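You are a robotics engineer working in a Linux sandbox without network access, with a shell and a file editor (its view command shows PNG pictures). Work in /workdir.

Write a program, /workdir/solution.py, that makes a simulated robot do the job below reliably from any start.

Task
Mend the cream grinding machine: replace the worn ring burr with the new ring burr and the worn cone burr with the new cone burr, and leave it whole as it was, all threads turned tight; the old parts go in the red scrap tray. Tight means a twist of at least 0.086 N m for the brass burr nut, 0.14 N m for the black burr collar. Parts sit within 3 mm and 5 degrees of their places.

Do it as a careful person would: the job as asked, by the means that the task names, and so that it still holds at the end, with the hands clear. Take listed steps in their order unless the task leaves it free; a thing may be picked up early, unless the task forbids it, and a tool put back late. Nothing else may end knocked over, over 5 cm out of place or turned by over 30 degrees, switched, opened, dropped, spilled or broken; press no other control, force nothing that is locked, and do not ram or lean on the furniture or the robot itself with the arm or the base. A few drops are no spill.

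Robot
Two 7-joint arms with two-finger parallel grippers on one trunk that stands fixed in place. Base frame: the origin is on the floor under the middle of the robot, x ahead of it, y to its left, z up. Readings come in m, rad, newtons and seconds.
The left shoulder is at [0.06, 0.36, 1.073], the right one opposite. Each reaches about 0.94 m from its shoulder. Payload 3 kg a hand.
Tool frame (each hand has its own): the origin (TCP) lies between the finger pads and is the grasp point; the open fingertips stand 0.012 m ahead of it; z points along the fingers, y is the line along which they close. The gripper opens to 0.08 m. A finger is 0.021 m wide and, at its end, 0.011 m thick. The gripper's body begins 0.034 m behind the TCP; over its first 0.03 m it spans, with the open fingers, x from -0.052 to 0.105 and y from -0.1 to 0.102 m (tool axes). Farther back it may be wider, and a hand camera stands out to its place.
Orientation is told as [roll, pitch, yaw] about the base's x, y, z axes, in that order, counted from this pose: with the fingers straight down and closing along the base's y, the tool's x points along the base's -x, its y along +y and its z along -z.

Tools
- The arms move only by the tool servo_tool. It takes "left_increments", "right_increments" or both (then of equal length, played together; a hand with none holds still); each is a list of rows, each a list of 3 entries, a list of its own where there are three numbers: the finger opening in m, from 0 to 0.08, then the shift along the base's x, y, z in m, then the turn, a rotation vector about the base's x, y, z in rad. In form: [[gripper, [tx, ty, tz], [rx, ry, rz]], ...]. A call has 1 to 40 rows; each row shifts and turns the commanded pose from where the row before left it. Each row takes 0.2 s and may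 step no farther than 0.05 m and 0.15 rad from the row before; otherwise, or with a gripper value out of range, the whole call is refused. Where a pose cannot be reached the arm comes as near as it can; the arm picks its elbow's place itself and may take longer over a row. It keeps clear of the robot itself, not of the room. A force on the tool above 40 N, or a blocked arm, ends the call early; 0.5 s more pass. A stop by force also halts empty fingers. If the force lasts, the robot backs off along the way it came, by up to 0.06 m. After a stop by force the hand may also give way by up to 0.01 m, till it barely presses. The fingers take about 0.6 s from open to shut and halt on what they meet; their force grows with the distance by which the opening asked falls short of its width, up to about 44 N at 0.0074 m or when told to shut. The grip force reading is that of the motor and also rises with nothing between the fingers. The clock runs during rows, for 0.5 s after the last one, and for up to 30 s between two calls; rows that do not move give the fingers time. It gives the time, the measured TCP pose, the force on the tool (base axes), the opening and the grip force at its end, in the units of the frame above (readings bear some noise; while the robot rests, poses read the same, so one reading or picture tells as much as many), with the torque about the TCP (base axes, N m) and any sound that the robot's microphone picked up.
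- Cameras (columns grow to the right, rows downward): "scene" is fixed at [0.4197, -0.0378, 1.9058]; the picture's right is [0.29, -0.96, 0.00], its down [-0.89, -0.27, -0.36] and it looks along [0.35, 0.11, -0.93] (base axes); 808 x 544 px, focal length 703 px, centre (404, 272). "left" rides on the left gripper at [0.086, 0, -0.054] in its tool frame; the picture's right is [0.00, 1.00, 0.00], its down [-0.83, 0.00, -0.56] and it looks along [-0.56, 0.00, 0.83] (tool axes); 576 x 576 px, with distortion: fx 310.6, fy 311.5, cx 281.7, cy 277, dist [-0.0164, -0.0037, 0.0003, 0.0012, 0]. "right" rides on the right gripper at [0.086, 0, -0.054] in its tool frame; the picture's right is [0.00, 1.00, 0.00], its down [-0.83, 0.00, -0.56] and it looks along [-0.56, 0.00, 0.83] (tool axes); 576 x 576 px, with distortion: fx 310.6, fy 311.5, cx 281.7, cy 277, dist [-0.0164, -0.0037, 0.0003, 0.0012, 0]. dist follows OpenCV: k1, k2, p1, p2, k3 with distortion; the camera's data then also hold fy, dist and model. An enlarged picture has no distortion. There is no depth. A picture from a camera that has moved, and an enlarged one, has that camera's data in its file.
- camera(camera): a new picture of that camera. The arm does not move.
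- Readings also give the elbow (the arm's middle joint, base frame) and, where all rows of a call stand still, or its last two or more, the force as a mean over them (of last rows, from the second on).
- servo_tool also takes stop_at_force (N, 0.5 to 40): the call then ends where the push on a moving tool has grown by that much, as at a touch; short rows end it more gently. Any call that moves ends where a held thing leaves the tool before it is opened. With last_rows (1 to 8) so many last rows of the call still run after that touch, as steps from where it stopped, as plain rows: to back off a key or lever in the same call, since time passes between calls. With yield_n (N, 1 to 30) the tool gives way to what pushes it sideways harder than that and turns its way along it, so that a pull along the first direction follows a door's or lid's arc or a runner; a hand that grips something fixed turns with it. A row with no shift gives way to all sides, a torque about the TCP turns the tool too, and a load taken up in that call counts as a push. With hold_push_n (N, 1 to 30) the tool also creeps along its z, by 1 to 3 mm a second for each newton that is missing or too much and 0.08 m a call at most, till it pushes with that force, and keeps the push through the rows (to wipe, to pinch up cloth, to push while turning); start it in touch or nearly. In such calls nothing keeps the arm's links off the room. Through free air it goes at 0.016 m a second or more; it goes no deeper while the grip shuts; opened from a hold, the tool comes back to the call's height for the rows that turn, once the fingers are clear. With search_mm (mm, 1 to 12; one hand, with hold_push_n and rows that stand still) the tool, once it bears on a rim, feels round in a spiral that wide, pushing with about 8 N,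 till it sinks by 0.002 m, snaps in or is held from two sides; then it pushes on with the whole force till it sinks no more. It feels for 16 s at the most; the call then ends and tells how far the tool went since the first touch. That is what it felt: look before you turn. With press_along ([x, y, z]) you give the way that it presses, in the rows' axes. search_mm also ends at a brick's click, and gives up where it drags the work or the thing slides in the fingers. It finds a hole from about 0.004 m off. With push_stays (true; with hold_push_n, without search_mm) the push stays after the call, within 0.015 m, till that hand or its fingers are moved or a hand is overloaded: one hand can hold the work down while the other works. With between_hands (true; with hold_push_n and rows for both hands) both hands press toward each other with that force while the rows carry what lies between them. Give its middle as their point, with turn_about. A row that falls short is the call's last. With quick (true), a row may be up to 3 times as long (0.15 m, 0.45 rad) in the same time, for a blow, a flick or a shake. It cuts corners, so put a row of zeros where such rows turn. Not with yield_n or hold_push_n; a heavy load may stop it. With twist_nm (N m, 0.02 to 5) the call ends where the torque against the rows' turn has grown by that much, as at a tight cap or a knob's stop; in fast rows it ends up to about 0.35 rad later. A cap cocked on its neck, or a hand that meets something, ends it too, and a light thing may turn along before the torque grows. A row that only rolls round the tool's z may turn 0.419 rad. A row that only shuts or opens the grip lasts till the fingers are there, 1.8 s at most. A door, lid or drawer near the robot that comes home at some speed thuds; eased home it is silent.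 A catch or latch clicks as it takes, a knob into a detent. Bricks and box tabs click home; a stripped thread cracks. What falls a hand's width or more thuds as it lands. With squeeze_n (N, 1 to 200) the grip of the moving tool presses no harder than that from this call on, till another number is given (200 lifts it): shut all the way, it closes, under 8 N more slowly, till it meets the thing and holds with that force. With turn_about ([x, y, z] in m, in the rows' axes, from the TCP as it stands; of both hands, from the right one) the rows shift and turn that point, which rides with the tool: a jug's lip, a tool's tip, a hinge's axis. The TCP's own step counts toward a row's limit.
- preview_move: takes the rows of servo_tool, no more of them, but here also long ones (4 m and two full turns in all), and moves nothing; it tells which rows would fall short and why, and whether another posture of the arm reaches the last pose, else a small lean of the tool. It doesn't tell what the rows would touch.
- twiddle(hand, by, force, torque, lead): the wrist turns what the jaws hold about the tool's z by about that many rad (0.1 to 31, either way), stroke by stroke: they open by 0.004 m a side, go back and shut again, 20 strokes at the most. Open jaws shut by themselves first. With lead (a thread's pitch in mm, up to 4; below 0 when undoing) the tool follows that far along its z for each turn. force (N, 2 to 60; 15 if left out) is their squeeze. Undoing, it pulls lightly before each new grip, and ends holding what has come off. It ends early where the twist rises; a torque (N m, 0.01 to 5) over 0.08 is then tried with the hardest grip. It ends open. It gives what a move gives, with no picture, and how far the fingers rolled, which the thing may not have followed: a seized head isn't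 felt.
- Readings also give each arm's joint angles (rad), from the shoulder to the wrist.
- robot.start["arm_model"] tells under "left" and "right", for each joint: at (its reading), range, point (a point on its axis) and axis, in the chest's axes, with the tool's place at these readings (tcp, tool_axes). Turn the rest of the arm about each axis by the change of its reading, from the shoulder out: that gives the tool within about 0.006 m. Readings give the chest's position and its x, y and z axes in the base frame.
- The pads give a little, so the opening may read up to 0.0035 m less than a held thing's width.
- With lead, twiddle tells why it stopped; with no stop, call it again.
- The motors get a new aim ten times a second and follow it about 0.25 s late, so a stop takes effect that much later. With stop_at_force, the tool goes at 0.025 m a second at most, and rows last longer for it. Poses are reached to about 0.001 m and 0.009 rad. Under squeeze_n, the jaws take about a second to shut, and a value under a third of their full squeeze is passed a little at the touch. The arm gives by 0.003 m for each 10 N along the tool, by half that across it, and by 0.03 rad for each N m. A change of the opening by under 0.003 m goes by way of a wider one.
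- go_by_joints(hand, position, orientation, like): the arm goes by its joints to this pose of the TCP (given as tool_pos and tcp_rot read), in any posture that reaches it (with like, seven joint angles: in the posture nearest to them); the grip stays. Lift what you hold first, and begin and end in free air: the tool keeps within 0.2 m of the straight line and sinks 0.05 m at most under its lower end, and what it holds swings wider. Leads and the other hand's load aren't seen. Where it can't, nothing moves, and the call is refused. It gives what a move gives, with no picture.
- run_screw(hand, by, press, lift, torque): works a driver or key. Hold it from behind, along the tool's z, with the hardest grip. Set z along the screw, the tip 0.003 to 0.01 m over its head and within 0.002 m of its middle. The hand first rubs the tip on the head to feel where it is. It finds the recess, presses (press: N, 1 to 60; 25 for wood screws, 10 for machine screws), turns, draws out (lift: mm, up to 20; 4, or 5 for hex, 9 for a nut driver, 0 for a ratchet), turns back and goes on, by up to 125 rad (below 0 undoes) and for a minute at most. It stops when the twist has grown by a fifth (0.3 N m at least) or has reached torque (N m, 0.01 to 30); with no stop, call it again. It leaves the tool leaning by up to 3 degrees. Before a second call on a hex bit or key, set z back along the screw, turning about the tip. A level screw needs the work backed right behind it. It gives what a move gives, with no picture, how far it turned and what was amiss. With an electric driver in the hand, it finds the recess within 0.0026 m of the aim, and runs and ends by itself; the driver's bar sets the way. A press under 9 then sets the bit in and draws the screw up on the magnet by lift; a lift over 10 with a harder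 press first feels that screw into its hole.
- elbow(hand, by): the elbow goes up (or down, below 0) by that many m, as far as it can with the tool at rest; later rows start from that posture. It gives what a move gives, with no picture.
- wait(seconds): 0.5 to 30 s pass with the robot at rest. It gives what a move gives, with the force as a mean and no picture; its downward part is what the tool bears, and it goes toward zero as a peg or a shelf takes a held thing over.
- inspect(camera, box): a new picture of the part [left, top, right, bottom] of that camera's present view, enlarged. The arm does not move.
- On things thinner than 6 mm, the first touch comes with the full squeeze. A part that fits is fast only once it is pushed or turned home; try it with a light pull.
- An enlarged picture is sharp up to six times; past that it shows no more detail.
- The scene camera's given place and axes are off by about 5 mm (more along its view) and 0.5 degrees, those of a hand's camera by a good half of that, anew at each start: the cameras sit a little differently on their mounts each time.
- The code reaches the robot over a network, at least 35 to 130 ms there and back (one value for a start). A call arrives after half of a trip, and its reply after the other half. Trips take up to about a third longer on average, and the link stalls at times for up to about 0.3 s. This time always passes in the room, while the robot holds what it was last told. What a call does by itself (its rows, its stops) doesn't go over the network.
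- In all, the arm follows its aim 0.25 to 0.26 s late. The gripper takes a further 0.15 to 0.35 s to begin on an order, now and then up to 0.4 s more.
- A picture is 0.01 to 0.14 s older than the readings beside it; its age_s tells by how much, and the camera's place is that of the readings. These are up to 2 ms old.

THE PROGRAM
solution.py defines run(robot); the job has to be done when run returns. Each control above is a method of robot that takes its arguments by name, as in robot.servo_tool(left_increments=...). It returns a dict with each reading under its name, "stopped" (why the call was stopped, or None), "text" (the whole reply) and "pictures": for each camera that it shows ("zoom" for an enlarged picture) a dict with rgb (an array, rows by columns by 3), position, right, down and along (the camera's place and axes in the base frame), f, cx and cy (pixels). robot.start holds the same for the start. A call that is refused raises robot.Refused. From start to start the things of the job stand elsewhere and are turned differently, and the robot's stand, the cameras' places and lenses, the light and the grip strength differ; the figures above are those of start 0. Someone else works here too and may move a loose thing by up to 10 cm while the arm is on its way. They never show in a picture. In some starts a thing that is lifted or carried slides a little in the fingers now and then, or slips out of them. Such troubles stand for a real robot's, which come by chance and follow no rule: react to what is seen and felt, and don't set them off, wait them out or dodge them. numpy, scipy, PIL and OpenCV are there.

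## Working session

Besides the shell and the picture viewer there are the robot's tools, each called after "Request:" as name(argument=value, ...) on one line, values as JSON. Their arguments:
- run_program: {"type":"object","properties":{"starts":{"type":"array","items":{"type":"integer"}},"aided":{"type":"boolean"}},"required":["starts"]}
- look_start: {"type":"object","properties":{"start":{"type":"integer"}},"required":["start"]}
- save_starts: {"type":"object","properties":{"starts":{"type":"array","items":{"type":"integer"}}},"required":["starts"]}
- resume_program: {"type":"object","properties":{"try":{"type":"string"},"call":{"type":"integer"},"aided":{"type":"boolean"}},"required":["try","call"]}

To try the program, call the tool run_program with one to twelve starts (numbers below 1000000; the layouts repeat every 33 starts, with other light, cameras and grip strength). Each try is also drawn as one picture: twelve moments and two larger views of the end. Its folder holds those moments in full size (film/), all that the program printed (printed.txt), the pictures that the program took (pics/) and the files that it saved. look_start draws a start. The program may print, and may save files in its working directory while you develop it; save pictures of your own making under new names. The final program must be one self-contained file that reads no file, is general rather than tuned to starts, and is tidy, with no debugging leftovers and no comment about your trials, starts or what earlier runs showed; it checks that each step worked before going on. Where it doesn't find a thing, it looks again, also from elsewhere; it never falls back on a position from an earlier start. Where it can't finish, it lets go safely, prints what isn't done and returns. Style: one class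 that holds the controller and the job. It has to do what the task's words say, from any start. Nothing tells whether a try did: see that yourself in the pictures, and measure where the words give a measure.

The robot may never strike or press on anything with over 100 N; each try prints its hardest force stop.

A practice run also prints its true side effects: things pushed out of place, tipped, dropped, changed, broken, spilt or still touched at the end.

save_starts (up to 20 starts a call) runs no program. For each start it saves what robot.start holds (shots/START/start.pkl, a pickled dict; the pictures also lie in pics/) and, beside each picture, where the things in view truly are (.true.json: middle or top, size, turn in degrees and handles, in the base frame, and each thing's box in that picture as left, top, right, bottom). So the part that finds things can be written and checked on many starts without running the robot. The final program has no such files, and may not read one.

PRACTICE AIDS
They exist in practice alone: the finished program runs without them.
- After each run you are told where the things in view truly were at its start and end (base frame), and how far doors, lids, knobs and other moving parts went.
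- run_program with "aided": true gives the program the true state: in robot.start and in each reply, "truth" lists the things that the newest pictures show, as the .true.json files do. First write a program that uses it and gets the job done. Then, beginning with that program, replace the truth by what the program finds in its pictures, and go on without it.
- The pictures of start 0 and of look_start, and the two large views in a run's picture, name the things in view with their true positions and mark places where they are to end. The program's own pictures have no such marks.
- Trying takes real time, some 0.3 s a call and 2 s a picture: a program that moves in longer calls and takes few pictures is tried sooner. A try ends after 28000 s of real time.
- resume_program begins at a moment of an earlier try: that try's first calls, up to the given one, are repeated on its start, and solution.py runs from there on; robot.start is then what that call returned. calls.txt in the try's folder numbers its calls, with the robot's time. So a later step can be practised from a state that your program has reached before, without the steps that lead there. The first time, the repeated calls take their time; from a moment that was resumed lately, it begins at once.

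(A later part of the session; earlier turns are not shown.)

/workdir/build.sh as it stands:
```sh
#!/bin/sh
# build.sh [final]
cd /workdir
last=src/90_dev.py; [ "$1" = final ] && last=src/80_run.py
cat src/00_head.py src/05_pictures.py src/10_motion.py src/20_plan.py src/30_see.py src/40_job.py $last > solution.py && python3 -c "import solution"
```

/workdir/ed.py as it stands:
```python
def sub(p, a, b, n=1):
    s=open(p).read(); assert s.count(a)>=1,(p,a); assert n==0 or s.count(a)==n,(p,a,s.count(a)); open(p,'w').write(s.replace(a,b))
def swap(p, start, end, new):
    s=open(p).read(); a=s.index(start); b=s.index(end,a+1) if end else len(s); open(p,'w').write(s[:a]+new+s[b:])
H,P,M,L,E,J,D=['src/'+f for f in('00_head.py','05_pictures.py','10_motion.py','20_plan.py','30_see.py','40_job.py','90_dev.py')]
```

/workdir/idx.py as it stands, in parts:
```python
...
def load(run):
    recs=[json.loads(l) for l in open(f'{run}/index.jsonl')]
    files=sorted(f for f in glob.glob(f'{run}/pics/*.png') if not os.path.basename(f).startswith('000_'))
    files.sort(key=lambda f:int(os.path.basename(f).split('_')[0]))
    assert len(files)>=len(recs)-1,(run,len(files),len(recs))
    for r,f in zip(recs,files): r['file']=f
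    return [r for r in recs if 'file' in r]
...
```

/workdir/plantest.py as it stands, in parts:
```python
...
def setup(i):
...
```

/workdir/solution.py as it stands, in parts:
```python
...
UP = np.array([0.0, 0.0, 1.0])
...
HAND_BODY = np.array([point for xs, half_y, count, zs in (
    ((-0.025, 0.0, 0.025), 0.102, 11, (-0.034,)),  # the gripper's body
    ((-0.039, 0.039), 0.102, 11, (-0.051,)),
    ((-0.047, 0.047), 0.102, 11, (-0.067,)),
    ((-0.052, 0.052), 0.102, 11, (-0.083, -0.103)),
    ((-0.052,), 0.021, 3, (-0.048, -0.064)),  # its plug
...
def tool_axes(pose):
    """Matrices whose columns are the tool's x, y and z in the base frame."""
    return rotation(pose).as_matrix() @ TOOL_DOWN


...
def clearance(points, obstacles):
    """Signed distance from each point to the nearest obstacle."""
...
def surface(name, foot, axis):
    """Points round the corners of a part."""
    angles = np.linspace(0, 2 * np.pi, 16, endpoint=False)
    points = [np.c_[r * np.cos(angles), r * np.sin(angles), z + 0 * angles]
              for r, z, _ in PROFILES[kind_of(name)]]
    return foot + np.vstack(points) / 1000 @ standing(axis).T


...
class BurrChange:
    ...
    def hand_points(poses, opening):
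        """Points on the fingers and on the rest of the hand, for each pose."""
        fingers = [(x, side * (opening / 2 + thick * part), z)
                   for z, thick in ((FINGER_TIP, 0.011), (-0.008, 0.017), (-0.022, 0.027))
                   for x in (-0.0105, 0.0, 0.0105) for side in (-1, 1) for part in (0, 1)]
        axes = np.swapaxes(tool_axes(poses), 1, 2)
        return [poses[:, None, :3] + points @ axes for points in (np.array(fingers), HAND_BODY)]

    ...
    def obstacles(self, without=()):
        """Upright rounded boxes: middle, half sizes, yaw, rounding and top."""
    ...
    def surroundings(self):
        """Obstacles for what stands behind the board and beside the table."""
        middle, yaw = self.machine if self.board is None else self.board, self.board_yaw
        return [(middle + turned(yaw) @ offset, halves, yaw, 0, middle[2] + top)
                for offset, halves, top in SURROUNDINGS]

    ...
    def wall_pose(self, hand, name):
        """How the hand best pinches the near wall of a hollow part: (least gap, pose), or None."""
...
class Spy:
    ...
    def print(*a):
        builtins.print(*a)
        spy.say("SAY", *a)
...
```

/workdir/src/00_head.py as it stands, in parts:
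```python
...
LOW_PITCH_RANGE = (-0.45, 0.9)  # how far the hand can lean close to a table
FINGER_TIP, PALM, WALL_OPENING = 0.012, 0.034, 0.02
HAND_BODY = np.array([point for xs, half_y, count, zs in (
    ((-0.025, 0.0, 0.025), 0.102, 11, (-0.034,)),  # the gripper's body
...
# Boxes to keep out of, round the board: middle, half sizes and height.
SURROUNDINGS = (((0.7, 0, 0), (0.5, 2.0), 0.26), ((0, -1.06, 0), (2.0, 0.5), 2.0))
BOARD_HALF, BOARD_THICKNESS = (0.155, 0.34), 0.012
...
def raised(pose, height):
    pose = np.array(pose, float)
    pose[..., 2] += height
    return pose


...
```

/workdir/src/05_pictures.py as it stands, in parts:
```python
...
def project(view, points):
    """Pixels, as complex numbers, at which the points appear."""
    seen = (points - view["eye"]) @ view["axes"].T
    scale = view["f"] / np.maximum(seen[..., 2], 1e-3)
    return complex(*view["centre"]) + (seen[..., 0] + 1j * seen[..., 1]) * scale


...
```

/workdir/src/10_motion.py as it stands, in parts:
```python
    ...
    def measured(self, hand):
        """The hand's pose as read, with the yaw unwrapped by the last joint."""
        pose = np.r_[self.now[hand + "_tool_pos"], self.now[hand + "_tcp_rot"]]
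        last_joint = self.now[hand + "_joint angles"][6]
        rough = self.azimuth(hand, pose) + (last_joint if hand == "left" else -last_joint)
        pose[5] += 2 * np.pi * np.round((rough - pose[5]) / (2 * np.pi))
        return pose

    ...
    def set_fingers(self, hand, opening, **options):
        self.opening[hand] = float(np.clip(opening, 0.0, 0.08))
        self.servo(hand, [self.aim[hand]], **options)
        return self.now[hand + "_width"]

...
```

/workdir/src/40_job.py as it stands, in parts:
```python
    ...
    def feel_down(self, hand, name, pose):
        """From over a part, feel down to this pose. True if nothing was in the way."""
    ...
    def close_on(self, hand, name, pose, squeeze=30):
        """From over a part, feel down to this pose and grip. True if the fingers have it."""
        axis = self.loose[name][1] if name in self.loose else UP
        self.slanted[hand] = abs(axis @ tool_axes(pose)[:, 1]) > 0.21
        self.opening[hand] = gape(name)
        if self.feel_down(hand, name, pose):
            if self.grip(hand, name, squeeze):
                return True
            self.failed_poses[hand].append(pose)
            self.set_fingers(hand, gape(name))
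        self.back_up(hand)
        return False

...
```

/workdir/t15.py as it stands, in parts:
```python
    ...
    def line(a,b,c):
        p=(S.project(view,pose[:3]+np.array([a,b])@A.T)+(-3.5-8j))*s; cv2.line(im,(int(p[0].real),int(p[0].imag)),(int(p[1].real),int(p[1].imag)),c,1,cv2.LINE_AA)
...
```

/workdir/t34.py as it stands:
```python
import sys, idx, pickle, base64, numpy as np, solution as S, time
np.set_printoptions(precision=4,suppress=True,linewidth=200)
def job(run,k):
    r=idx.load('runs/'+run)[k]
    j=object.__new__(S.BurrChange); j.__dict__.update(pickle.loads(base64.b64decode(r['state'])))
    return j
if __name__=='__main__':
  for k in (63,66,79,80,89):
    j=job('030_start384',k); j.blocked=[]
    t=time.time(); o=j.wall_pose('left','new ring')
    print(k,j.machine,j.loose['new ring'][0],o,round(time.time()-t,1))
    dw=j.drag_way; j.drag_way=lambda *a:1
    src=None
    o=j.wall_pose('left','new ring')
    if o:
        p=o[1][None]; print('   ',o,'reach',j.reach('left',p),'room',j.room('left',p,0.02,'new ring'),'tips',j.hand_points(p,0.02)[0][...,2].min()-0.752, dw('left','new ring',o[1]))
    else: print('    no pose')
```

```bash
cd /workdir && cat > t35.py <<'EOF'
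from t34 import *
from solution import *
def parts(self,hand,poses,opening,target):
        poses = np.atleast_2d(poses)
        fingers, body = self.hand_points(poses, opening)
        others = self.obstacles(without=(target,)) + self.surroundings()
        footing = surface(target, *self.loose[target])[:, 2].min()
        higher = [obstacle for obstacle in others if obstacle[-1] > footing + 0.003]
        c=clearance(body, others)[0]; o=np.argsort(c)[:6]
        print('fingers',clearance(fingers, higher).min(1),'body',c[o],HAND_BODY[o].tolist(), 'floor',body[..., 2].min(1) - self.machine[2])
        for k in o[:3]: print('   pt',body[0,k]-self.machine,[round(float(clearance(body[0,k],[ob])),4) for ob in others][:9])
        wrist = self.wrist(hand, poses)[:, None]
        elbow = self.shoulder[hand] + (wrist - self.shoulder[hand]) * 0.4 + 0.04 * UP
        hinge = np.cross(elbow - wrist, tool_axes(poses)[:, None, :, 2])
        hinge /= np.linalg.norm(hinge, axis=-1, keepdims=True)
        bone = wrist + (elbow - wrist) * np.linspace(0, 0.6, 5)[:, None]
        forearm = np.hstack([bone + hinge * side for side in (-0.07, 0.0, 0.07)])
        print('forearm',clearance(forearm, others).min(1) - 0.06,forearm[..., 2].min(1) - self.machine[2] - 0.06, 'wrist',wrist[0,0]-self.machine)
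j=job('030_start384',66)
o=j.wall_pose('left','new ring'); parts(j,'left',o[1],0.02,'new ring')
EOF
python3 t35.py
```

```text
fingers [0.0424] body [0.0004 0.0004 0.0004 0.0005 0.0009 0.001 ] [[0.116, -0.021, -0.071], [0.116, 0.0, -0.071], [-0.052, 0.020399999999999988, -0.083], [0.116, 0.021, -0.071], [0.116, -0.021, -0.09], [0.116, 0.0, -0.09]] floor [0.005]
   pt [0.2198 0.0739 0.0794] [0.1703, 0.1807, 0.2768, 0.2039, 0.2279, 0.2159, 0.2159, 0.2214, 0.2214]
   pt [0.2197 0.0554 0.0894] [0.1688, 0.1834, 0.2732, 0.1986, 0.2226, 0.2106, 0.2106, 0.2161, 0.2161]
   pt [0.0514 0.0411 0.1054] [0.0004, 0.0924, 0.1055, 0.0378, 0.0618, 0.0498, 0.0498, 0.0553, 0.0553]
forearm [0.0354] [0.1035] wrist [0.0138 0.1324 0.196 ]
```

View /workdir/runs/030_start384/film.png

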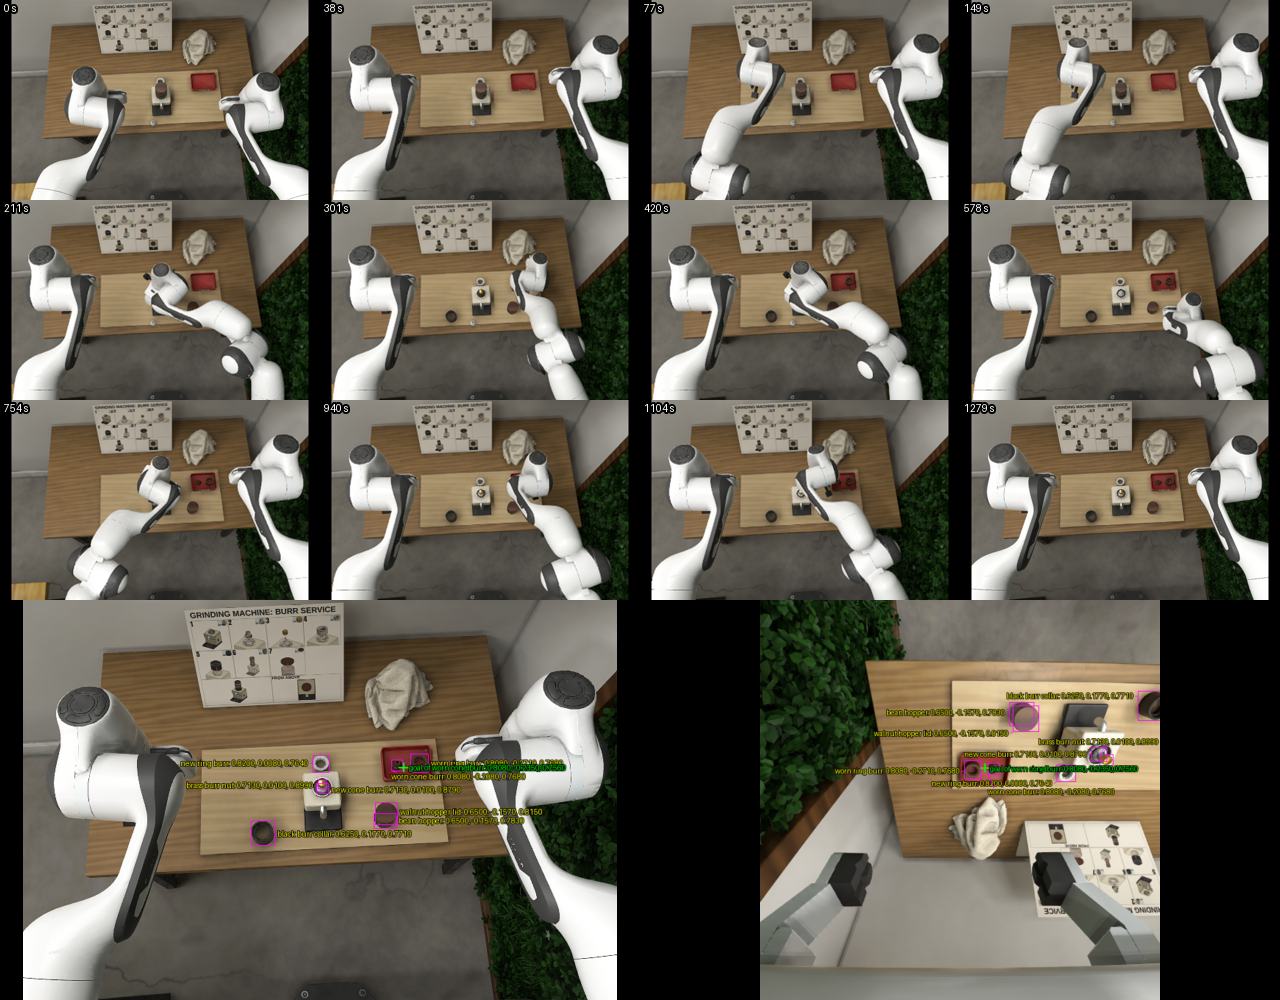

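```bash
cd /workdir && python3 - <<'EOF'
import json,glob,collections,numpy as np
names=collections.Counter()
for i in range(33):
    for c in ['scene','left','right']:
        for t in json.load(open(f'shots/{i}/pics/000_{c}.true.json'))['things']: names[t['name']]+=1
print(names)
EOF
ls shots | wc -l; cat mont.py | head -20
```

```text
Counter({'new cone burr': 99, 'new ring burr': 99, 'bean hopper': 99, 'black burr collar': 99, 'walnut hopper lid': 99, 'scrap': 99, 'cream grinding machine': 30, 'red scrap tray': 6, 'burr service board': 3})
40
import sys, cv2, numpy as np
def mont(files, out, cols=3, size=576, rot=False, label=True):
    ims=[]
    for f in files:
        im=cv2.imread(f)
        if rot: im=im[::-1,::-1].copy()
        s=size/max(im.shape[:2]); im=cv2.resize(im,None,fx=s,fy=s,interpolation=cv2.INTER_AREA if s<1 else cv2.INTER_CUBIC)
        c=np.zeros((size,size,3),np.uint8); c[:im.shape[0],:im.shape[1]]=im[:size,:size]
        if label: cv2.putText(c,'/'.join(f.split('/')[-3::2])[:-4],(4,16),0,0.5,(0,255,255),1)
        ims.append(c)
    while len(ims)%cols: ims.append(np.zeros_like(ims[0]))
    cv2.imwrite(out,np.vstack([np.hstack(ims[i:i+cols]) for i in range(0,len(ims),cols)]))
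if __name__=='__main__':
    out,cols,size,rot=sys.argv[1],int(sys.argv[2]),int(sys.argv[3]),int(sys.argv[4])
    mont(sys.argv[5:],out,cols,size,rot)
```

```bash
cd /workdir && cat > t36.py <<'EOF'
import plantest, solution as S, numpy as np, cv2
ims=[]
for i in range(33):
    j=plantest.setup(i); v=j.lens['scene']; im=np.ascontiguousarray(v['rgb'][...,::-1])
    im=cv2.resize(im,None,fx=2,fy=2,interpolation=cv2.INTER_CUBIC)
    for dx,c in ((0.2,(0,0,255)),(0.24,(0,255,0)),(0.28,(255,0,0))):
        p=S.project(v,j.board+np.array([[dx,-0.45,-0.012],[dx,0.45,-0.012]]))*2
        cv2.line(im,(int(p[0].real),int(p[0].imag)),(int(p[1].real),int(p[1].imag)),c,1)
    c=S.project(v,j.board+np.array([0.25,0,0]))*2
    M=np.float32([[0.55,0,200-0.55*c.real],[0,0.55,110-0.55*c.imag]])
    o=cv2.warpAffine(im,M,(400,200),flags=cv2.INTER_AREA); cv2.putText(o,str(i),(4,16),0,0.6,(0,255,255),2); ims.append(o)
ims+= [0*ims[0]]*3
cv2.imwrite('v.png',np.vstack([np.hstack(ims[k:k+4]) for k in range(0,36,4)]))
EOF
python3 t36.py
```

```text
(no output)
```

View /workdir/v.png

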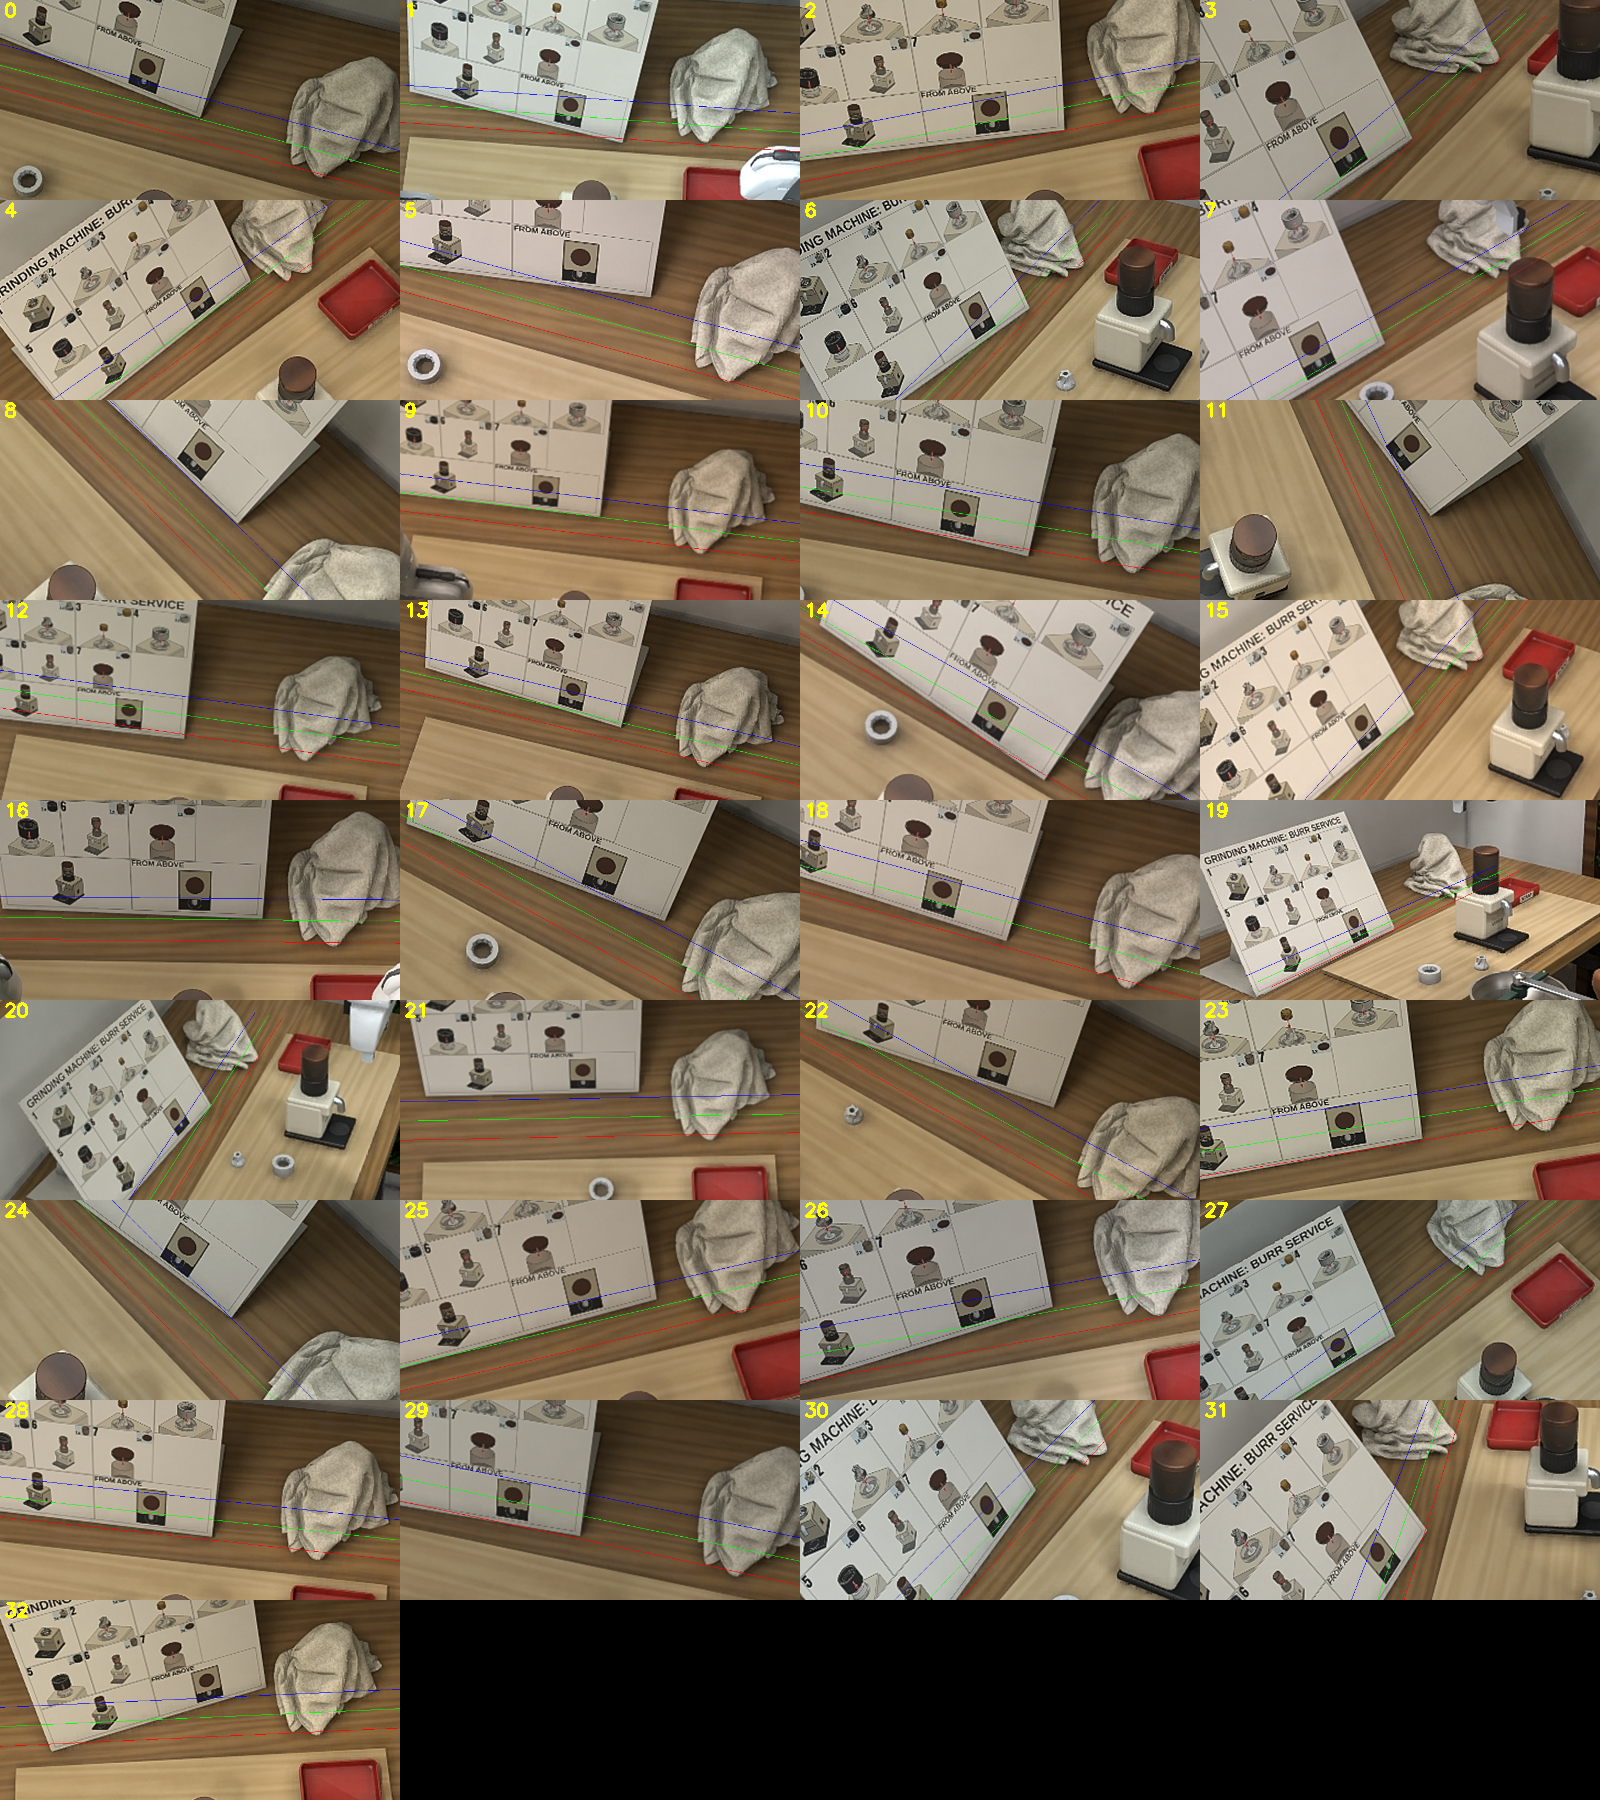

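```bash
cd /workdir && cp -r src old/src_030 && cat > /tmp/e.py <<'EOF'
import sys; sys.path.insert(0,'/workdir')
from ed import *
sub(H,'''SURROUNDINGS = (((0.7, 0, 0), (0.5, 2.0), 0.26), ((0, -1.06, 0), (2.0, 0.5), 2.0))''',
'''SURROUNDINGS = (((0.7, 0, 0), (0.5, 2.0), 0.06), ((0.712, 0, 0), (0.5, 2.0), 0.26),
                ((0, -1.06, 0), (2.0, 0.5), 2.0))''')
EOF
python3 /tmp/e.py && sh build.sh && python3 t34.py && python3 t35.py && python3 plantest.py 21 6 32
```

```text
63 [0.7132 0.01   0.7519] [0.8192 0.0078 0.7517] (np.float64(0.00225229210963495), array([ 0.8183,  0.0302,  0.7756,  0.492 , -0.025 , -3.0986])) 1.3
    (np.float64(0.00225229210963495), array([ 0.8183,  0.0302,  0.7756,  0.492 , -0.025 , -3.0986])) reach [0.0024] room [0.0023] tips 0.0028191086872134674 [-0.002   0.1341  0.0002]
66 [0.713  0.0102 0.7519] [0.8191 0.0081 0.752 ] (np.float64(0.0023912741944280835), array([ 0.8188,  0.0305,  0.7762,  0.467 ,  0.    , -3.1295])) 1.3
    (np.float64(0.0023912741944280835), array([ 0.8188,  0.0305,  0.7762,  0.467 ,  0.    , -3.1295])) reach [0.0024] room [0.0024] tips 0.004057639249589018 [-0.0019  0.1338 -0.0001]
79 [0.713  0.0102 0.7519] [0.8192 0.0079 0.7519] (np.float64(0.002367357304856703), array([ 0.8183,  0.0303,  0.7757,  0.492 , -0.025 , -3.0985])) 1.3
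    (np.float64(0.002367357304856703), array([ 0.8183,  0.0303,  0.7757,  0.492 , -0.025 , -3.0985])) reach [0.0024] room [0.0024] tips 0.002948888798557703 [-0.002   0.1341  0.    ]
80 [0.713  0.0102 0.7519] [0.8192 0.0081 0.7519] (np.float64(0.002368528586059508), array([ 0.8183,  0.0305,  0.7758,  0.492 , -0.025 , -3.0983])) 1.3
    (np.float64(0.002368528586059508), array([ 0.8183,  0.0305,  0.7758,  0.492 , -0.025 , -3.0983])) reach [0.0025] room [0.0024] tips 0.0029985343131623265 [-0.002   0.1339 -0.    ]
89 [0.7133 0.0101 0.7519] [0.8195 0.0084 0.7518] (np.float64(0.002357845079777987), array([ 0.8186,  0.0308,  0.7757,  0.492 , -0.025 , -3.0978])) 1.0
    (np.float64(0.002357845079777987), array([ 0.8186,  0.0308,  0.7757,  0.492 , -0.025 , -3.0978])) reach [0.0024] room [0.0024] tips 0.002903529719440967 [-0.0023  0.1335  0.0001]
fingers [0.0421] body [0.0024 0.0025 0.0026 0.0027 0.0028 0.0056] [[-0.052, 0.0, -0.064], [-0.052, 0.0, -0.048], [-0.052, 0.020399999999999988, -0.083], [-0.052, 0.021, -0.064], [-0.052, 0.021, -0.048], [-0.052, 0.04079999999999999, -0.083]] floor [0.0088]
   pt [0.0534 0.0485 0.0815] [0.0024, 0.0685, 0.1097, 0.0442, 0.0682, 0.0562, 0.0562, 0.0617, 0.0617]
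   pt [0.0535 0.0413 0.0672] [0.0025, 0.0542, 0.1076, 0.0396, 0.0636, 0.0516, 0.0516, 0.0571, 0.0571]
   pt [0.0536 0.0389 0.1076] [0.0026, 0.0946, 0.1071, 0.0382, 0.0622, 0.0502, 0.0502, 0.0557, 0.0557]
forearm [0.0359] [0.1095] wrist [0.0186 0.1297 0.2005]
21 [0.713 0.01 ] ['left', 'right'] 6.4s [('worn ring', [0.0, -0.036, 0.0, 0.0, -1.539]), ('worn cone', [0.0, 0.027, 0.0, 0.0, 1.462])] 
      [('new cone', {'l': (0.013, [0.0, 0.0]), 'r': (0.012, [0.0, 0.0])}), ('new ring', {})]
6 [ 0.763 -0.04 ] ['right'] 5.4s [('worn ring', [-0.0, -0.038, 0.0, -0.15, 1.31]), ('worn cone', [-0.018, 0.027, 0.0, 0.0, -0.068])] 
      [('new cone', {'l': (0.004, [0.0, -0.4])}), ('over', [-0.05, 0.12], {'r': (0.017, [0.0, 0.0])}), ('new ring', {'l': (0.022, [0.0, 0.0]), 'r': (-0.005, [0.0, 0.6])})]
32 [ 0.763 -0.04 ] ['right'] 5.5s [('worn ring', [-0.0, -0.038, 0.0, -0.15, 1.31]), ('worn cone', [-0.018, 0.027, 0.0, 0.0, -0.068])] 
      [('new cone', {'l': (0.005, [0.0, -0.3])}), ('over', [-0.05, 0.12], {'r': (0.017, [0.0, 0.0])}), ('new ring', {'l': (0.022, [0.0, 0.0])}), ('over', [-0.09, 0.16], {'r': (0.022, [0.0, 0.0])})]
```

```bash
cd /workdir && cat > /tmp/e.py <<'EOF'
import sys; sys.path.insert(0,'/workdir')
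from ed import *
sub(H,'FINGER_TIP, PALM, WALL_OPENING = 0.012, 0.034, 0.02\n','FINGER_TIP, PALM, WALL_OPENING = 0.012, 0.034, 0.0215\n')
sub(L,'''raised(foot, shape["height"] - 0.006) - FINGER_TIP * along \\
                + WALL_OPENING / 2 * closing + (shape["bore"] - 0.007) * closing * (1, 1, 0)''',
'''raised(foot, shape["height"] - 0.0055) - FINGER_TIP * along \\
                + WALL_OPENING / 2 * closing + (shape["bore"] - 0.0085) * closing * (1, 1, 0)''')
sub(J,'''        if self.feel_down(hand, name, pose):
            self.set_fingers(hand, 0.0, squeeze_n=10)''','''        if self.feel_down(hand, name, pose) or self.measured(hand)[2] < pose[2] + 0.003:
            self.set_fingers(hand, 0.0, squeeze_n=10)''')
EOF
python3 /tmp/e.py && sh build.sh && sed -i 's/,0.02,/,S.WALL_OPENING,/; s/(p,0.02)/(p,S.WALL_OPENING)/' t34.py && python3 t34.py | grep reach; cat x25.py; sed -n 1,12p runs/030_start384/calls.txt; grep -n "^ *37[3-9]" runs/030_start384/calls.txt | cut -c1-150
```

```text
    (np.float64(0.002250466713497372), array([ 0.8183,  0.0296,  0.7755,  0.505 , -0.025 , -3.0986])) reach [0.0027] room [0.0023] tips 0.002239782209341845 [-0.002   0.1341  0.0002]
    (np.float64(0.0025078634118707033), array([ 0.8186,  0.0299,  0.776 ,  0.493 , -0.012 , -3.1175])) reach [0.0025] room [0.0025] tips 0.003007945795349576 [-0.0019  0.1338 -0.0001]
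    (np.float64(0.00234657550369987), array([ 0.8202,  0.0296,  0.7756,  0.505 ,  0.037 , -3.1917])) reach [0.0025] room [0.0023] tips 0.0022494718745300624 [-0.002   0.1341  0.    ]
    (np.float64(0.002356595160421082), array([ 0.8183,  0.0298,  0.7759,  0.493 , -0.025 , -3.0983])) reach [0.0024] room [0.0024] tips 0.002761542777032222 [-0.002   0.1339 -0.    ]
    (np.float64(0.0024135331535571833), array([ 0.8186,  0.0302,  0.7756,  0.505 , -0.025 , -3.0978])) reach [0.0027] room [0.0024] tips 0.0023242032415693448 [-0.0023  0.1335  0.0001]


def mend(self):
    self.aim = {h: self.measured(h) for h in HANDS}
    self.opening = {h: self.now[h + "_width"] for h in HANDS}
    hand = self.fetch("worn cone", "tray", ["right"])
    self.travel(hand, raised(self.aim[hand], 0.06), 0.06)
    self.put_down(hand, ["right"], True)
    self.find(hand, "worn cone")
    raise RuntimeError("end of test")


BurrChange.mend = mend
1 0.1 s camera
2 2.9 s camera
3 4.9 s camera
4 6.8 s inspect
5 9.0 s servo_tool
6 11.3 s servo_tool
7 11.4 s inspect
8 16.1 s servo_tool
9 16.2 s inspect
10 18.8 s servo_tool
11 18.9 s inspect
12 20.6 s elbow
373:373 729.6 s elbow
374:374 735.7 s servo_tool
375:375 735.8 s inspect
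376:376 745.6 s servo_tool
377:377 748.9 s servo_tool
378:378 752.1 s servo_tool
379:379 752.2 s inspect
```

Request:
run_program(starts=[417,450,483,516,549,402,428,396,398,411,423,408])

```text
start 417: the program ran to its end; ended at 984 s after 529 calls; force stops 0; side effects: none; picture: runs/031_start417/film.png
truly, at the start (base frame, m): new cone burr middle [0.587, 0.06, 0.764], turned -82.0 degrees; new ring burr middle [0.819, 0.008, 0.764], turned -33.0 degrees; bean hopper middle [0.713, 0.01, 0.923], turned -90.0 degrees; black burr collar middle [0.713, 0.01, 0.885], turned -90.0 degrees; walnut hopper lid middle [0.713, 0.01, 0.955], turned -90.0 degrees; scrap top [0.808, -0.235, 0.756], turned -90.0 degrees; cream grinding machine middle [0.695, 0.009, 0.826], turned -90.0 degrees
truly, at the end (base frame, m): bean hopper middle [0.713, 0.01, 0.923], turned -90.0 degrees; black burr collar middle [0.713, 0.01, 0.885], turned 47.0 degrees; walnut hopper lid middle [0.713, 0.01, 0.955], turned -90.0 degrees; worn ring burr middle [0.806, -0.272, 0.768], turned 152.0 degrees; worn cone burr middle [0.806, -0.21, 0.768], turned -36.0 degrees; scrap top [0.808, -0.235, 0.756], turned -90.0 degrees
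the nut holds against a twist of 0.11 N m or more
the collar holds against a twist of 0.17 N m or more
the machine is mended

start 450: the program ran to its end; ended at 954 s after 517 calls; force stops 0; side effects: none; picture: runs/031_start450/film.png
truly, at the start (base frame, m): new cone burr middle [0.587, 0.06, 0.764], turned -82.0 degrees; new ring burr middle [0.819, 0.008, 0.764], turned -33.0 degrees; bean hopper middle [0.713, 0.01, 0.923], turned -90.0 degrees; black burr collar middle [0.713, 0.01, 0.885], turned -90.0 degrees; walnut hopper lid middle [0.713, 0.01, 0.955], turned -90.0 degrees; scrap top [0.808, -0.235, 0.756], turned -90.0 degrees
truly, at the end (base frame, m): bean hopper middle [0.713, 0.01, 0.923], turned -85.0 degrees; black burr collar middle [0.713, 0.01, 0.885], turned 68.0 degrees; walnut hopper lid middle [0.713, 0.01, 0.955], turned -85.0 degrees; worn ring burr middle [0.807, -0.199, 0.768], turned -36.0 degrees; worn cone burr middle [0.807, -0.261, 0.768], turned 153.0 degrees; scrap top [0.808, -0.235, 0.756], turned -90.0 degrees
the nut holds against a twist of 0.11 N m or more
the collar holds against a twist of 0.17 N m or more
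the machine is mended

start 483: the program ran to its end; ended at 1022 s after 556 calls; force stops 0; side effects: none; picture: runs/031_start483/film.png
truly, at the start (base frame, m): new cone burr middle [0.587, 0.06, 0.764], turned -82.0 degrees; new ring burr middle [0.819, 0.008, 0.764], turned -33.0 degrees; bean hopper middle [0.713, 0.01, 0.923], turned -90.0 degrees; black burr collar middle [0.713, 0.01, 0.885], turned -90.0 degrees; walnut hopper lid middle [0.713, 0.01, 0.955], turned -90.0 degrees; scrap top [0.808, -0.235, 0.756], turned -90.0 degrees; cream grinding machine middle [0.695, 0.01, 0.826], turned -90.0 degrees
truly, at the end (base frame, m): bean hopper middle [0.713, 0.01, 0.923], turned -86.0 degrees; black burr collar middle [0.713, 0.01, 0.885], turned -6.0 degrees; walnut hopper lid middle [0.713, 0.01, 0.955], turned -86.0 degrees; worn ring burr middle [0.807, -0.273, 0.768], turned 156.0 degrees; worn cone burr middle [0.808, -0.208, 0.768], turned -38.0 degrees; scrap top [0.808, -0.235, 0.756], turned -90.0 degrees
the nut slipped out of the right hand
the nut holds against a twist of 0.11 N m or more
the collar holds against a twist of 0.17 N m or more
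the machine is mended

start 516: the program ran to its end; ended at 924 s after 476 calls; force stops 0; side effects: none; picture: runs/031_start516/film.png
truly, at the start (base frame, m): new cone burr middle [0.587, 0.06, 0.764], turned -82.0 degrees; new ring burr middle [0.819, 0.008, 0.764], turned -33.0 degrees; bean hopper middle [0.713, 0.01, 0.923], turned -90.0 degrees; black burr collar middle [0.713, 0.01, 0.885], turned -90.0 degrees; walnut hopper lid middle [0.713, 0.01, 0.955], turned -90.0 degrees; scrap top [0.808, -0.235, 0.756], turned -90.0 degrees; cream grinding machine middle [0.695, 0.009, 0.826], turned -90.0 degrees
truly, at the end (base frame, m): bean hopper middle [0.713, 0.009, 0.923], turned -85.0 degrees; black burr collar middle [0.713, 0.01, 0.885], turned 47.0 degrees; walnut hopper lid middle [0.713, 0.009, 0.955], turned -85.0 degrees; worn ring burr middle [0.808, -0.271, 0.768], turned 152.0 degrees; worn cone burr middle [0.807, -0.208, 0.768], turned -37.0 degrees; scrap top [0.808, -0.235, 0.756], turned -90.0 degrees
the nut holds against a twist of 0.11 N m or more
the collar holds against a twist of 0.17 N m or more
the machine is mended

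start 549: the program ran to its end; ended at 827 s after 455 calls; force stops 0; side effects: none; picture: runs/031_start549/film.png
truly, at the start (base frame, m): new cone burr middle [0.587, 0.06, 0.764], turned -82.0 degrees; new ring burr middle [0.819, 0.008, 0.764], turned -33.0 degrees; bean hopper middle [0.713, 0.01, 0.923], turned -90.0 degrees; black burr collar middle [0.713, 0.01, 0.885], turned -90.0 degrees; walnut hopper lid middle [0.713, 0.01, 0.955], turned -90.0 degrees; scrap top [0.808, -0.235, 0.756], turned -90.0 degrees
truly, at the end (base frame, m): bean hopper middle [0.713, 0.01, 0.923], turned -91.0 degrees; black burr collar middle [0.713, 0.01, 0.885], turned 48.0 degrees; walnut hopper lid middle [0.713, 0.01, 0.955], turned -91.0 degrees; worn ring burr middle [0.809, -0.271, 0.768], turned 153.0 degrees; worn cone burr middle [0.809, -0.209, 0.768], turned -36.0 degrees; scrap top [0.808, -0.235, 0.756], turned -90.0 degrees
the nut holds against a twist of 0.11 N m or more
the collar holds against a twist of 0.17 N m or more
the machine is mended

start 402: the program ran to its end; ended at 980 s after 592 calls; force stops 0; side effects: none; picture: runs/031_start402/film.png
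truly, at the start (base frame, m): new cone burr middle [0.833, 0.067, 0.764], turned 75.0 degrees; new ring burr middle [0.732, 0.213, 0.764], turned -129.0 degrees; bean hopper middle [0.763, -0.04, 0.923], turned -90.0 degrees; black burr collar middle [0.763, -0.04, 0.885], turned -90.0 degrees; walnut hopper lid middle [0.763, -0.04, 0.955], turned -90.0 degrees; scrap top [0.858, -0.285, 0.756], turned -90.0 degrees; cream grinding machine middle [0.745, -0.04, 0.826], turned -90.0 degrees
truly, at the end (base frame, m): bean hopper middle [0.763, -0.041, 0.923], turned -91.0 degrees; black burr collar middle [0.763, -0.04, 0.885], turned 114.0 degrees; walnut hopper lid middle [0.763, -0.041, 0.955], turned -91.0 degrees; worn ring burr middle [0.856, -0.324, 0.768], turned -39.0 degrees; worn cone burr middle [0.839, -0.258, 0.768], turned -120.0 degrees; scrap top [0.858, -0.285, 0.756], turned -90.0 degrees
the nut holds against a twist of 0.11 N m or more
the collar holds against a twist of 0.17 N m or more
the machine is mended

start 428: the program ran to its end; ended at 864 s after 501 calls; force stops 0; side effects: none; picture: runs/031_start428/film.png
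truly, at the start (base frame, m): new cone burr middle [0.806, 0.061, 0.764], turned 150.0 degrees; new ring burr middle [0.799, 0.177, 0.764], turned -113.0 degrees; bean hopper middle [0.763, -0.04, 0.923], turned -90.0 degrees; black burr collar middle [0.763, -0.04, 0.885], turned -90.0 degrees; walnut hopper lid middle [0.763, -0.04, 0.955], turned -90.0 degrees; scrap top [0.858, -0.285, 0.756], turned -90.0 degrees
truly, at the end (base frame, m): bean hopper middle [0.763, -0.04, 0.923], turned -91.0 degrees; black burr collar middle [0.763, -0.04, 0.885], turned 116.0 degrees; walnut hopper lid middle [0.763, -0.04, 0.955], turned -91.0 degrees; worn ring burr middle [0.859, -0.324, 0.768], turned -39.0 degrees; worn cone burr middle [0.841, -0.258, 0.768], turned -119.0 degrees; scrap top [0.858, -0.285, 0.756], turned -90.0 degrees
the nut holds against a twist of 0.11 N m or more
the collar holds against a twist of 0.17 N m or more
the machine is mended

start 396: the program ran to its end; ended at 879 s after 520 calls; force stops 0; side effects: none; picture: runs/031_start396/film.png
truly, at the start (base frame, m): new cone burr middle [0.655, 0.193, 0.764], turned -126.0 degrees; new ring burr middle [0.823, 0.285, 0.764], turned -32.0 degrees; bean hopper middle [0.763, 0.06, 0.923], turned -90.0 degrees; black burr collar middle [0.763, 0.06, 0.885], turned -90.0 degrees; walnut hopper lid middle [0.763, 0.06, 0.955], turned -90.0 degrees; scrap top [0.858, -0.185, 0.756], turned -90.0 degrees
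truly, at the end (base frame, m): bean hopper middle [0.762, 0.06, 0.923], turned -90.0 degrees; black burr collar middle [0.763, 0.06, 0.885], turned 115.0 degrees; walnut hopper lid middle [0.762, 0.06, 0.955], turned -90.0 degrees; worn ring burr middle [0.853, -0.227, 0.768], turned -119.0 degrees; worn cone burr middle [0.855, -0.168, 0.768], turned -130.0 degrees; scrap top [0.858, -0.185, 0.756], turned -90.0 degrees
the nut holds against a twist of 0.11 N m or more
the collar holds against a twist of 0.17 N m or more
the machine is mended

start 398: the program ran to its end; ended at 864 s after 519 calls; force stops 0; side effects: none; picture: runs/031_start398/film.png
truly, at the start (base frame, m): new cone burr middle [0.649, 0.266, 0.764], turned -123.0 degrees; new ring burr middle [0.756, 0.156, 0.764], turned 102.0 degrees; bean hopper middle [0.763, 0.06, 0.923], turned -90.0 degrees; black burr collar middle [0.763, 0.06, 0.885], turned -90.0 degrees; walnut hopper lid middle [0.763, 0.06, 0.955], turned -90.0 degrees; scrap top [0.858, -0.185, 0.756], turned -90.0 degrees
truly, at the end (base frame, m): bean hopper middle [0.763, 0.061, 0.923], turned -90.0 degrees; black burr collar middle [0.763, 0.06, 0.885], turned 112.0 degrees; walnut hopper lid middle [0.763, 0.061, 0.955], turned -90.0 degrees; worn ring burr middle [0.855, -0.225, 0.768], turned -119.0 degrees; worn cone burr middle [0.847, -0.157, 0.768], turned -60.0 degrees; scrap top [0.858, -0.185, 0.756], turned -90.0 degrees
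the nut holds against a twist of 0.11 N m or more
the collar holds against a twist of 0.17 N m or more
the machine is mended

start 411: the program ran to its end; ended at 927 s after 517 calls; force stops 0; side effects: none; picture: runs/031_start411/film.png
truly, at the start (base frame, m): new cone burr middle [0.688, -0.08, 0.764], turned -74.0 degrees; new ring burr middle [0.647, 0.165, 0.764], turned -131.0 degrees; bean hopper middle [0.713, 0.01, 0.923], turned -90.0 degrees; black burr collar middle [0.713, 0.01, 0.885], turned -90.0 degrees; walnut hopper lid middle [0.713, 0.01, 0.955], turned -90.0 degrees; scrap top [0.808, -0.235, 0.756], turned -90.0 degrees
truly, at the end (base frame, m): bean hopper middle [0.712, 0.01, 0.923], turned -90.0 degrees; black burr collar middle [0.712, 0.009, 0.885], turned 114.0 degrees; walnut hopper lid middle [0.712, 0.01, 0.955], turned -90.0 degrees; worn ring burr middle [0.813, -0.273, 0.768], turned 152.0 degrees; worn cone burr middle [0.809, -0.211, 0.768], turned -37.0 degrees; scrap top [0.808, -0.236, 0.756], turned -90.0 degrees
the nut holds against a twist of 0.11 N m or more
the collar holds against a twist of 0.17 N m or more
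the machine is mended

start 423: the program ran to its end; ended at 880 s after 489 calls; force stops 0; side effects: none; picture: runs/031_start423/film.png
truly, at the start (base frame, m): new cone burr middle [0.665, 0.114, 0.764], turned 45.0 degrees; new ring burr middle [0.636, 0.254, 0.764], turned -81.0 degrees; bean hopper middle [0.713, 0.01, 0.923], turned -90.0 degrees; black burr collar middle [0.713, 0.01, 0.885], turned -90.0 degrees; walnut hopper lid middle [0.713, 0.01, 0.955], turned -90.0 degrees; scrap top [0.808, -0.235, 0.756], turned -90.0 degrees; cream grinding machine middle [0.695, 0.009, 0.826], turned -90.0 degrees
truly, at the end (base frame, m): bean hopper middle [0.714, 0.01, 0.923], turned -89.0 degrees; black burr collar middle [0.714, 0.01, 0.885], turned 113.0 degrees; walnut hopper lid middle [0.714, 0.01, 0.955], turned -89.0 degrees; worn ring burr middle [0.809, -0.198, 0.768], turned -35.0 degrees; worn cone burr middle [0.806, -0.262, 0.768], turned 153.0 degrees; scrap top [0.808, -0.235, 0.756], turned -90.0 degrees
the nut holds against a twist of 0.11 N m or more
the collar holds against a twist of 0.17 N m or more
the machine is mended

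start 408: the program ran to its end; ended at 824 s after 481 calls; force stops 0; side effects: none; picture: runs/031_start408/film.png
truly, at the start (base frame, m): new cone burr middle [0.668, 0.245, 0.764], turned -105.0 degrees; new ring burr middle [0.568, 0.239, 0.76], turned 64.0 degrees; bean hopper middle [0.713, 0.06, 0.923], turned -90.0 degrees; black burr collar middle [0.713, 0.06, 0.885], turned -90.0 degrees; walnut hopper lid middle [0.713, 0.06, 0.955], turned -90.0 degrees; scrap top [0.808, -0.185, 0.756], turned -90.0 degrees
truly, at the end (base frame, m): bean hopper middle [0.712, 0.06, 0.923], turned -86.0 degrees; black burr collar middle [0.713, 0.06, 0.885], turned 114.0 degrees; walnut hopper lid middle [0.712, 0.06, 0.955], turned -86.0 degrees; worn ring burr middle [0.807, -0.149, 0.768], turned -35.0 degrees; worn cone burr middle [0.808, -0.212, 0.768], turned -40.0 degrees; scrap top [0.808, -0.185, 0.756], turned -90.0 degrees
the nut holds against a twist of 0.11 N m or more
the collar holds against a twist of 0.17 N m or more
the machine is mended
```

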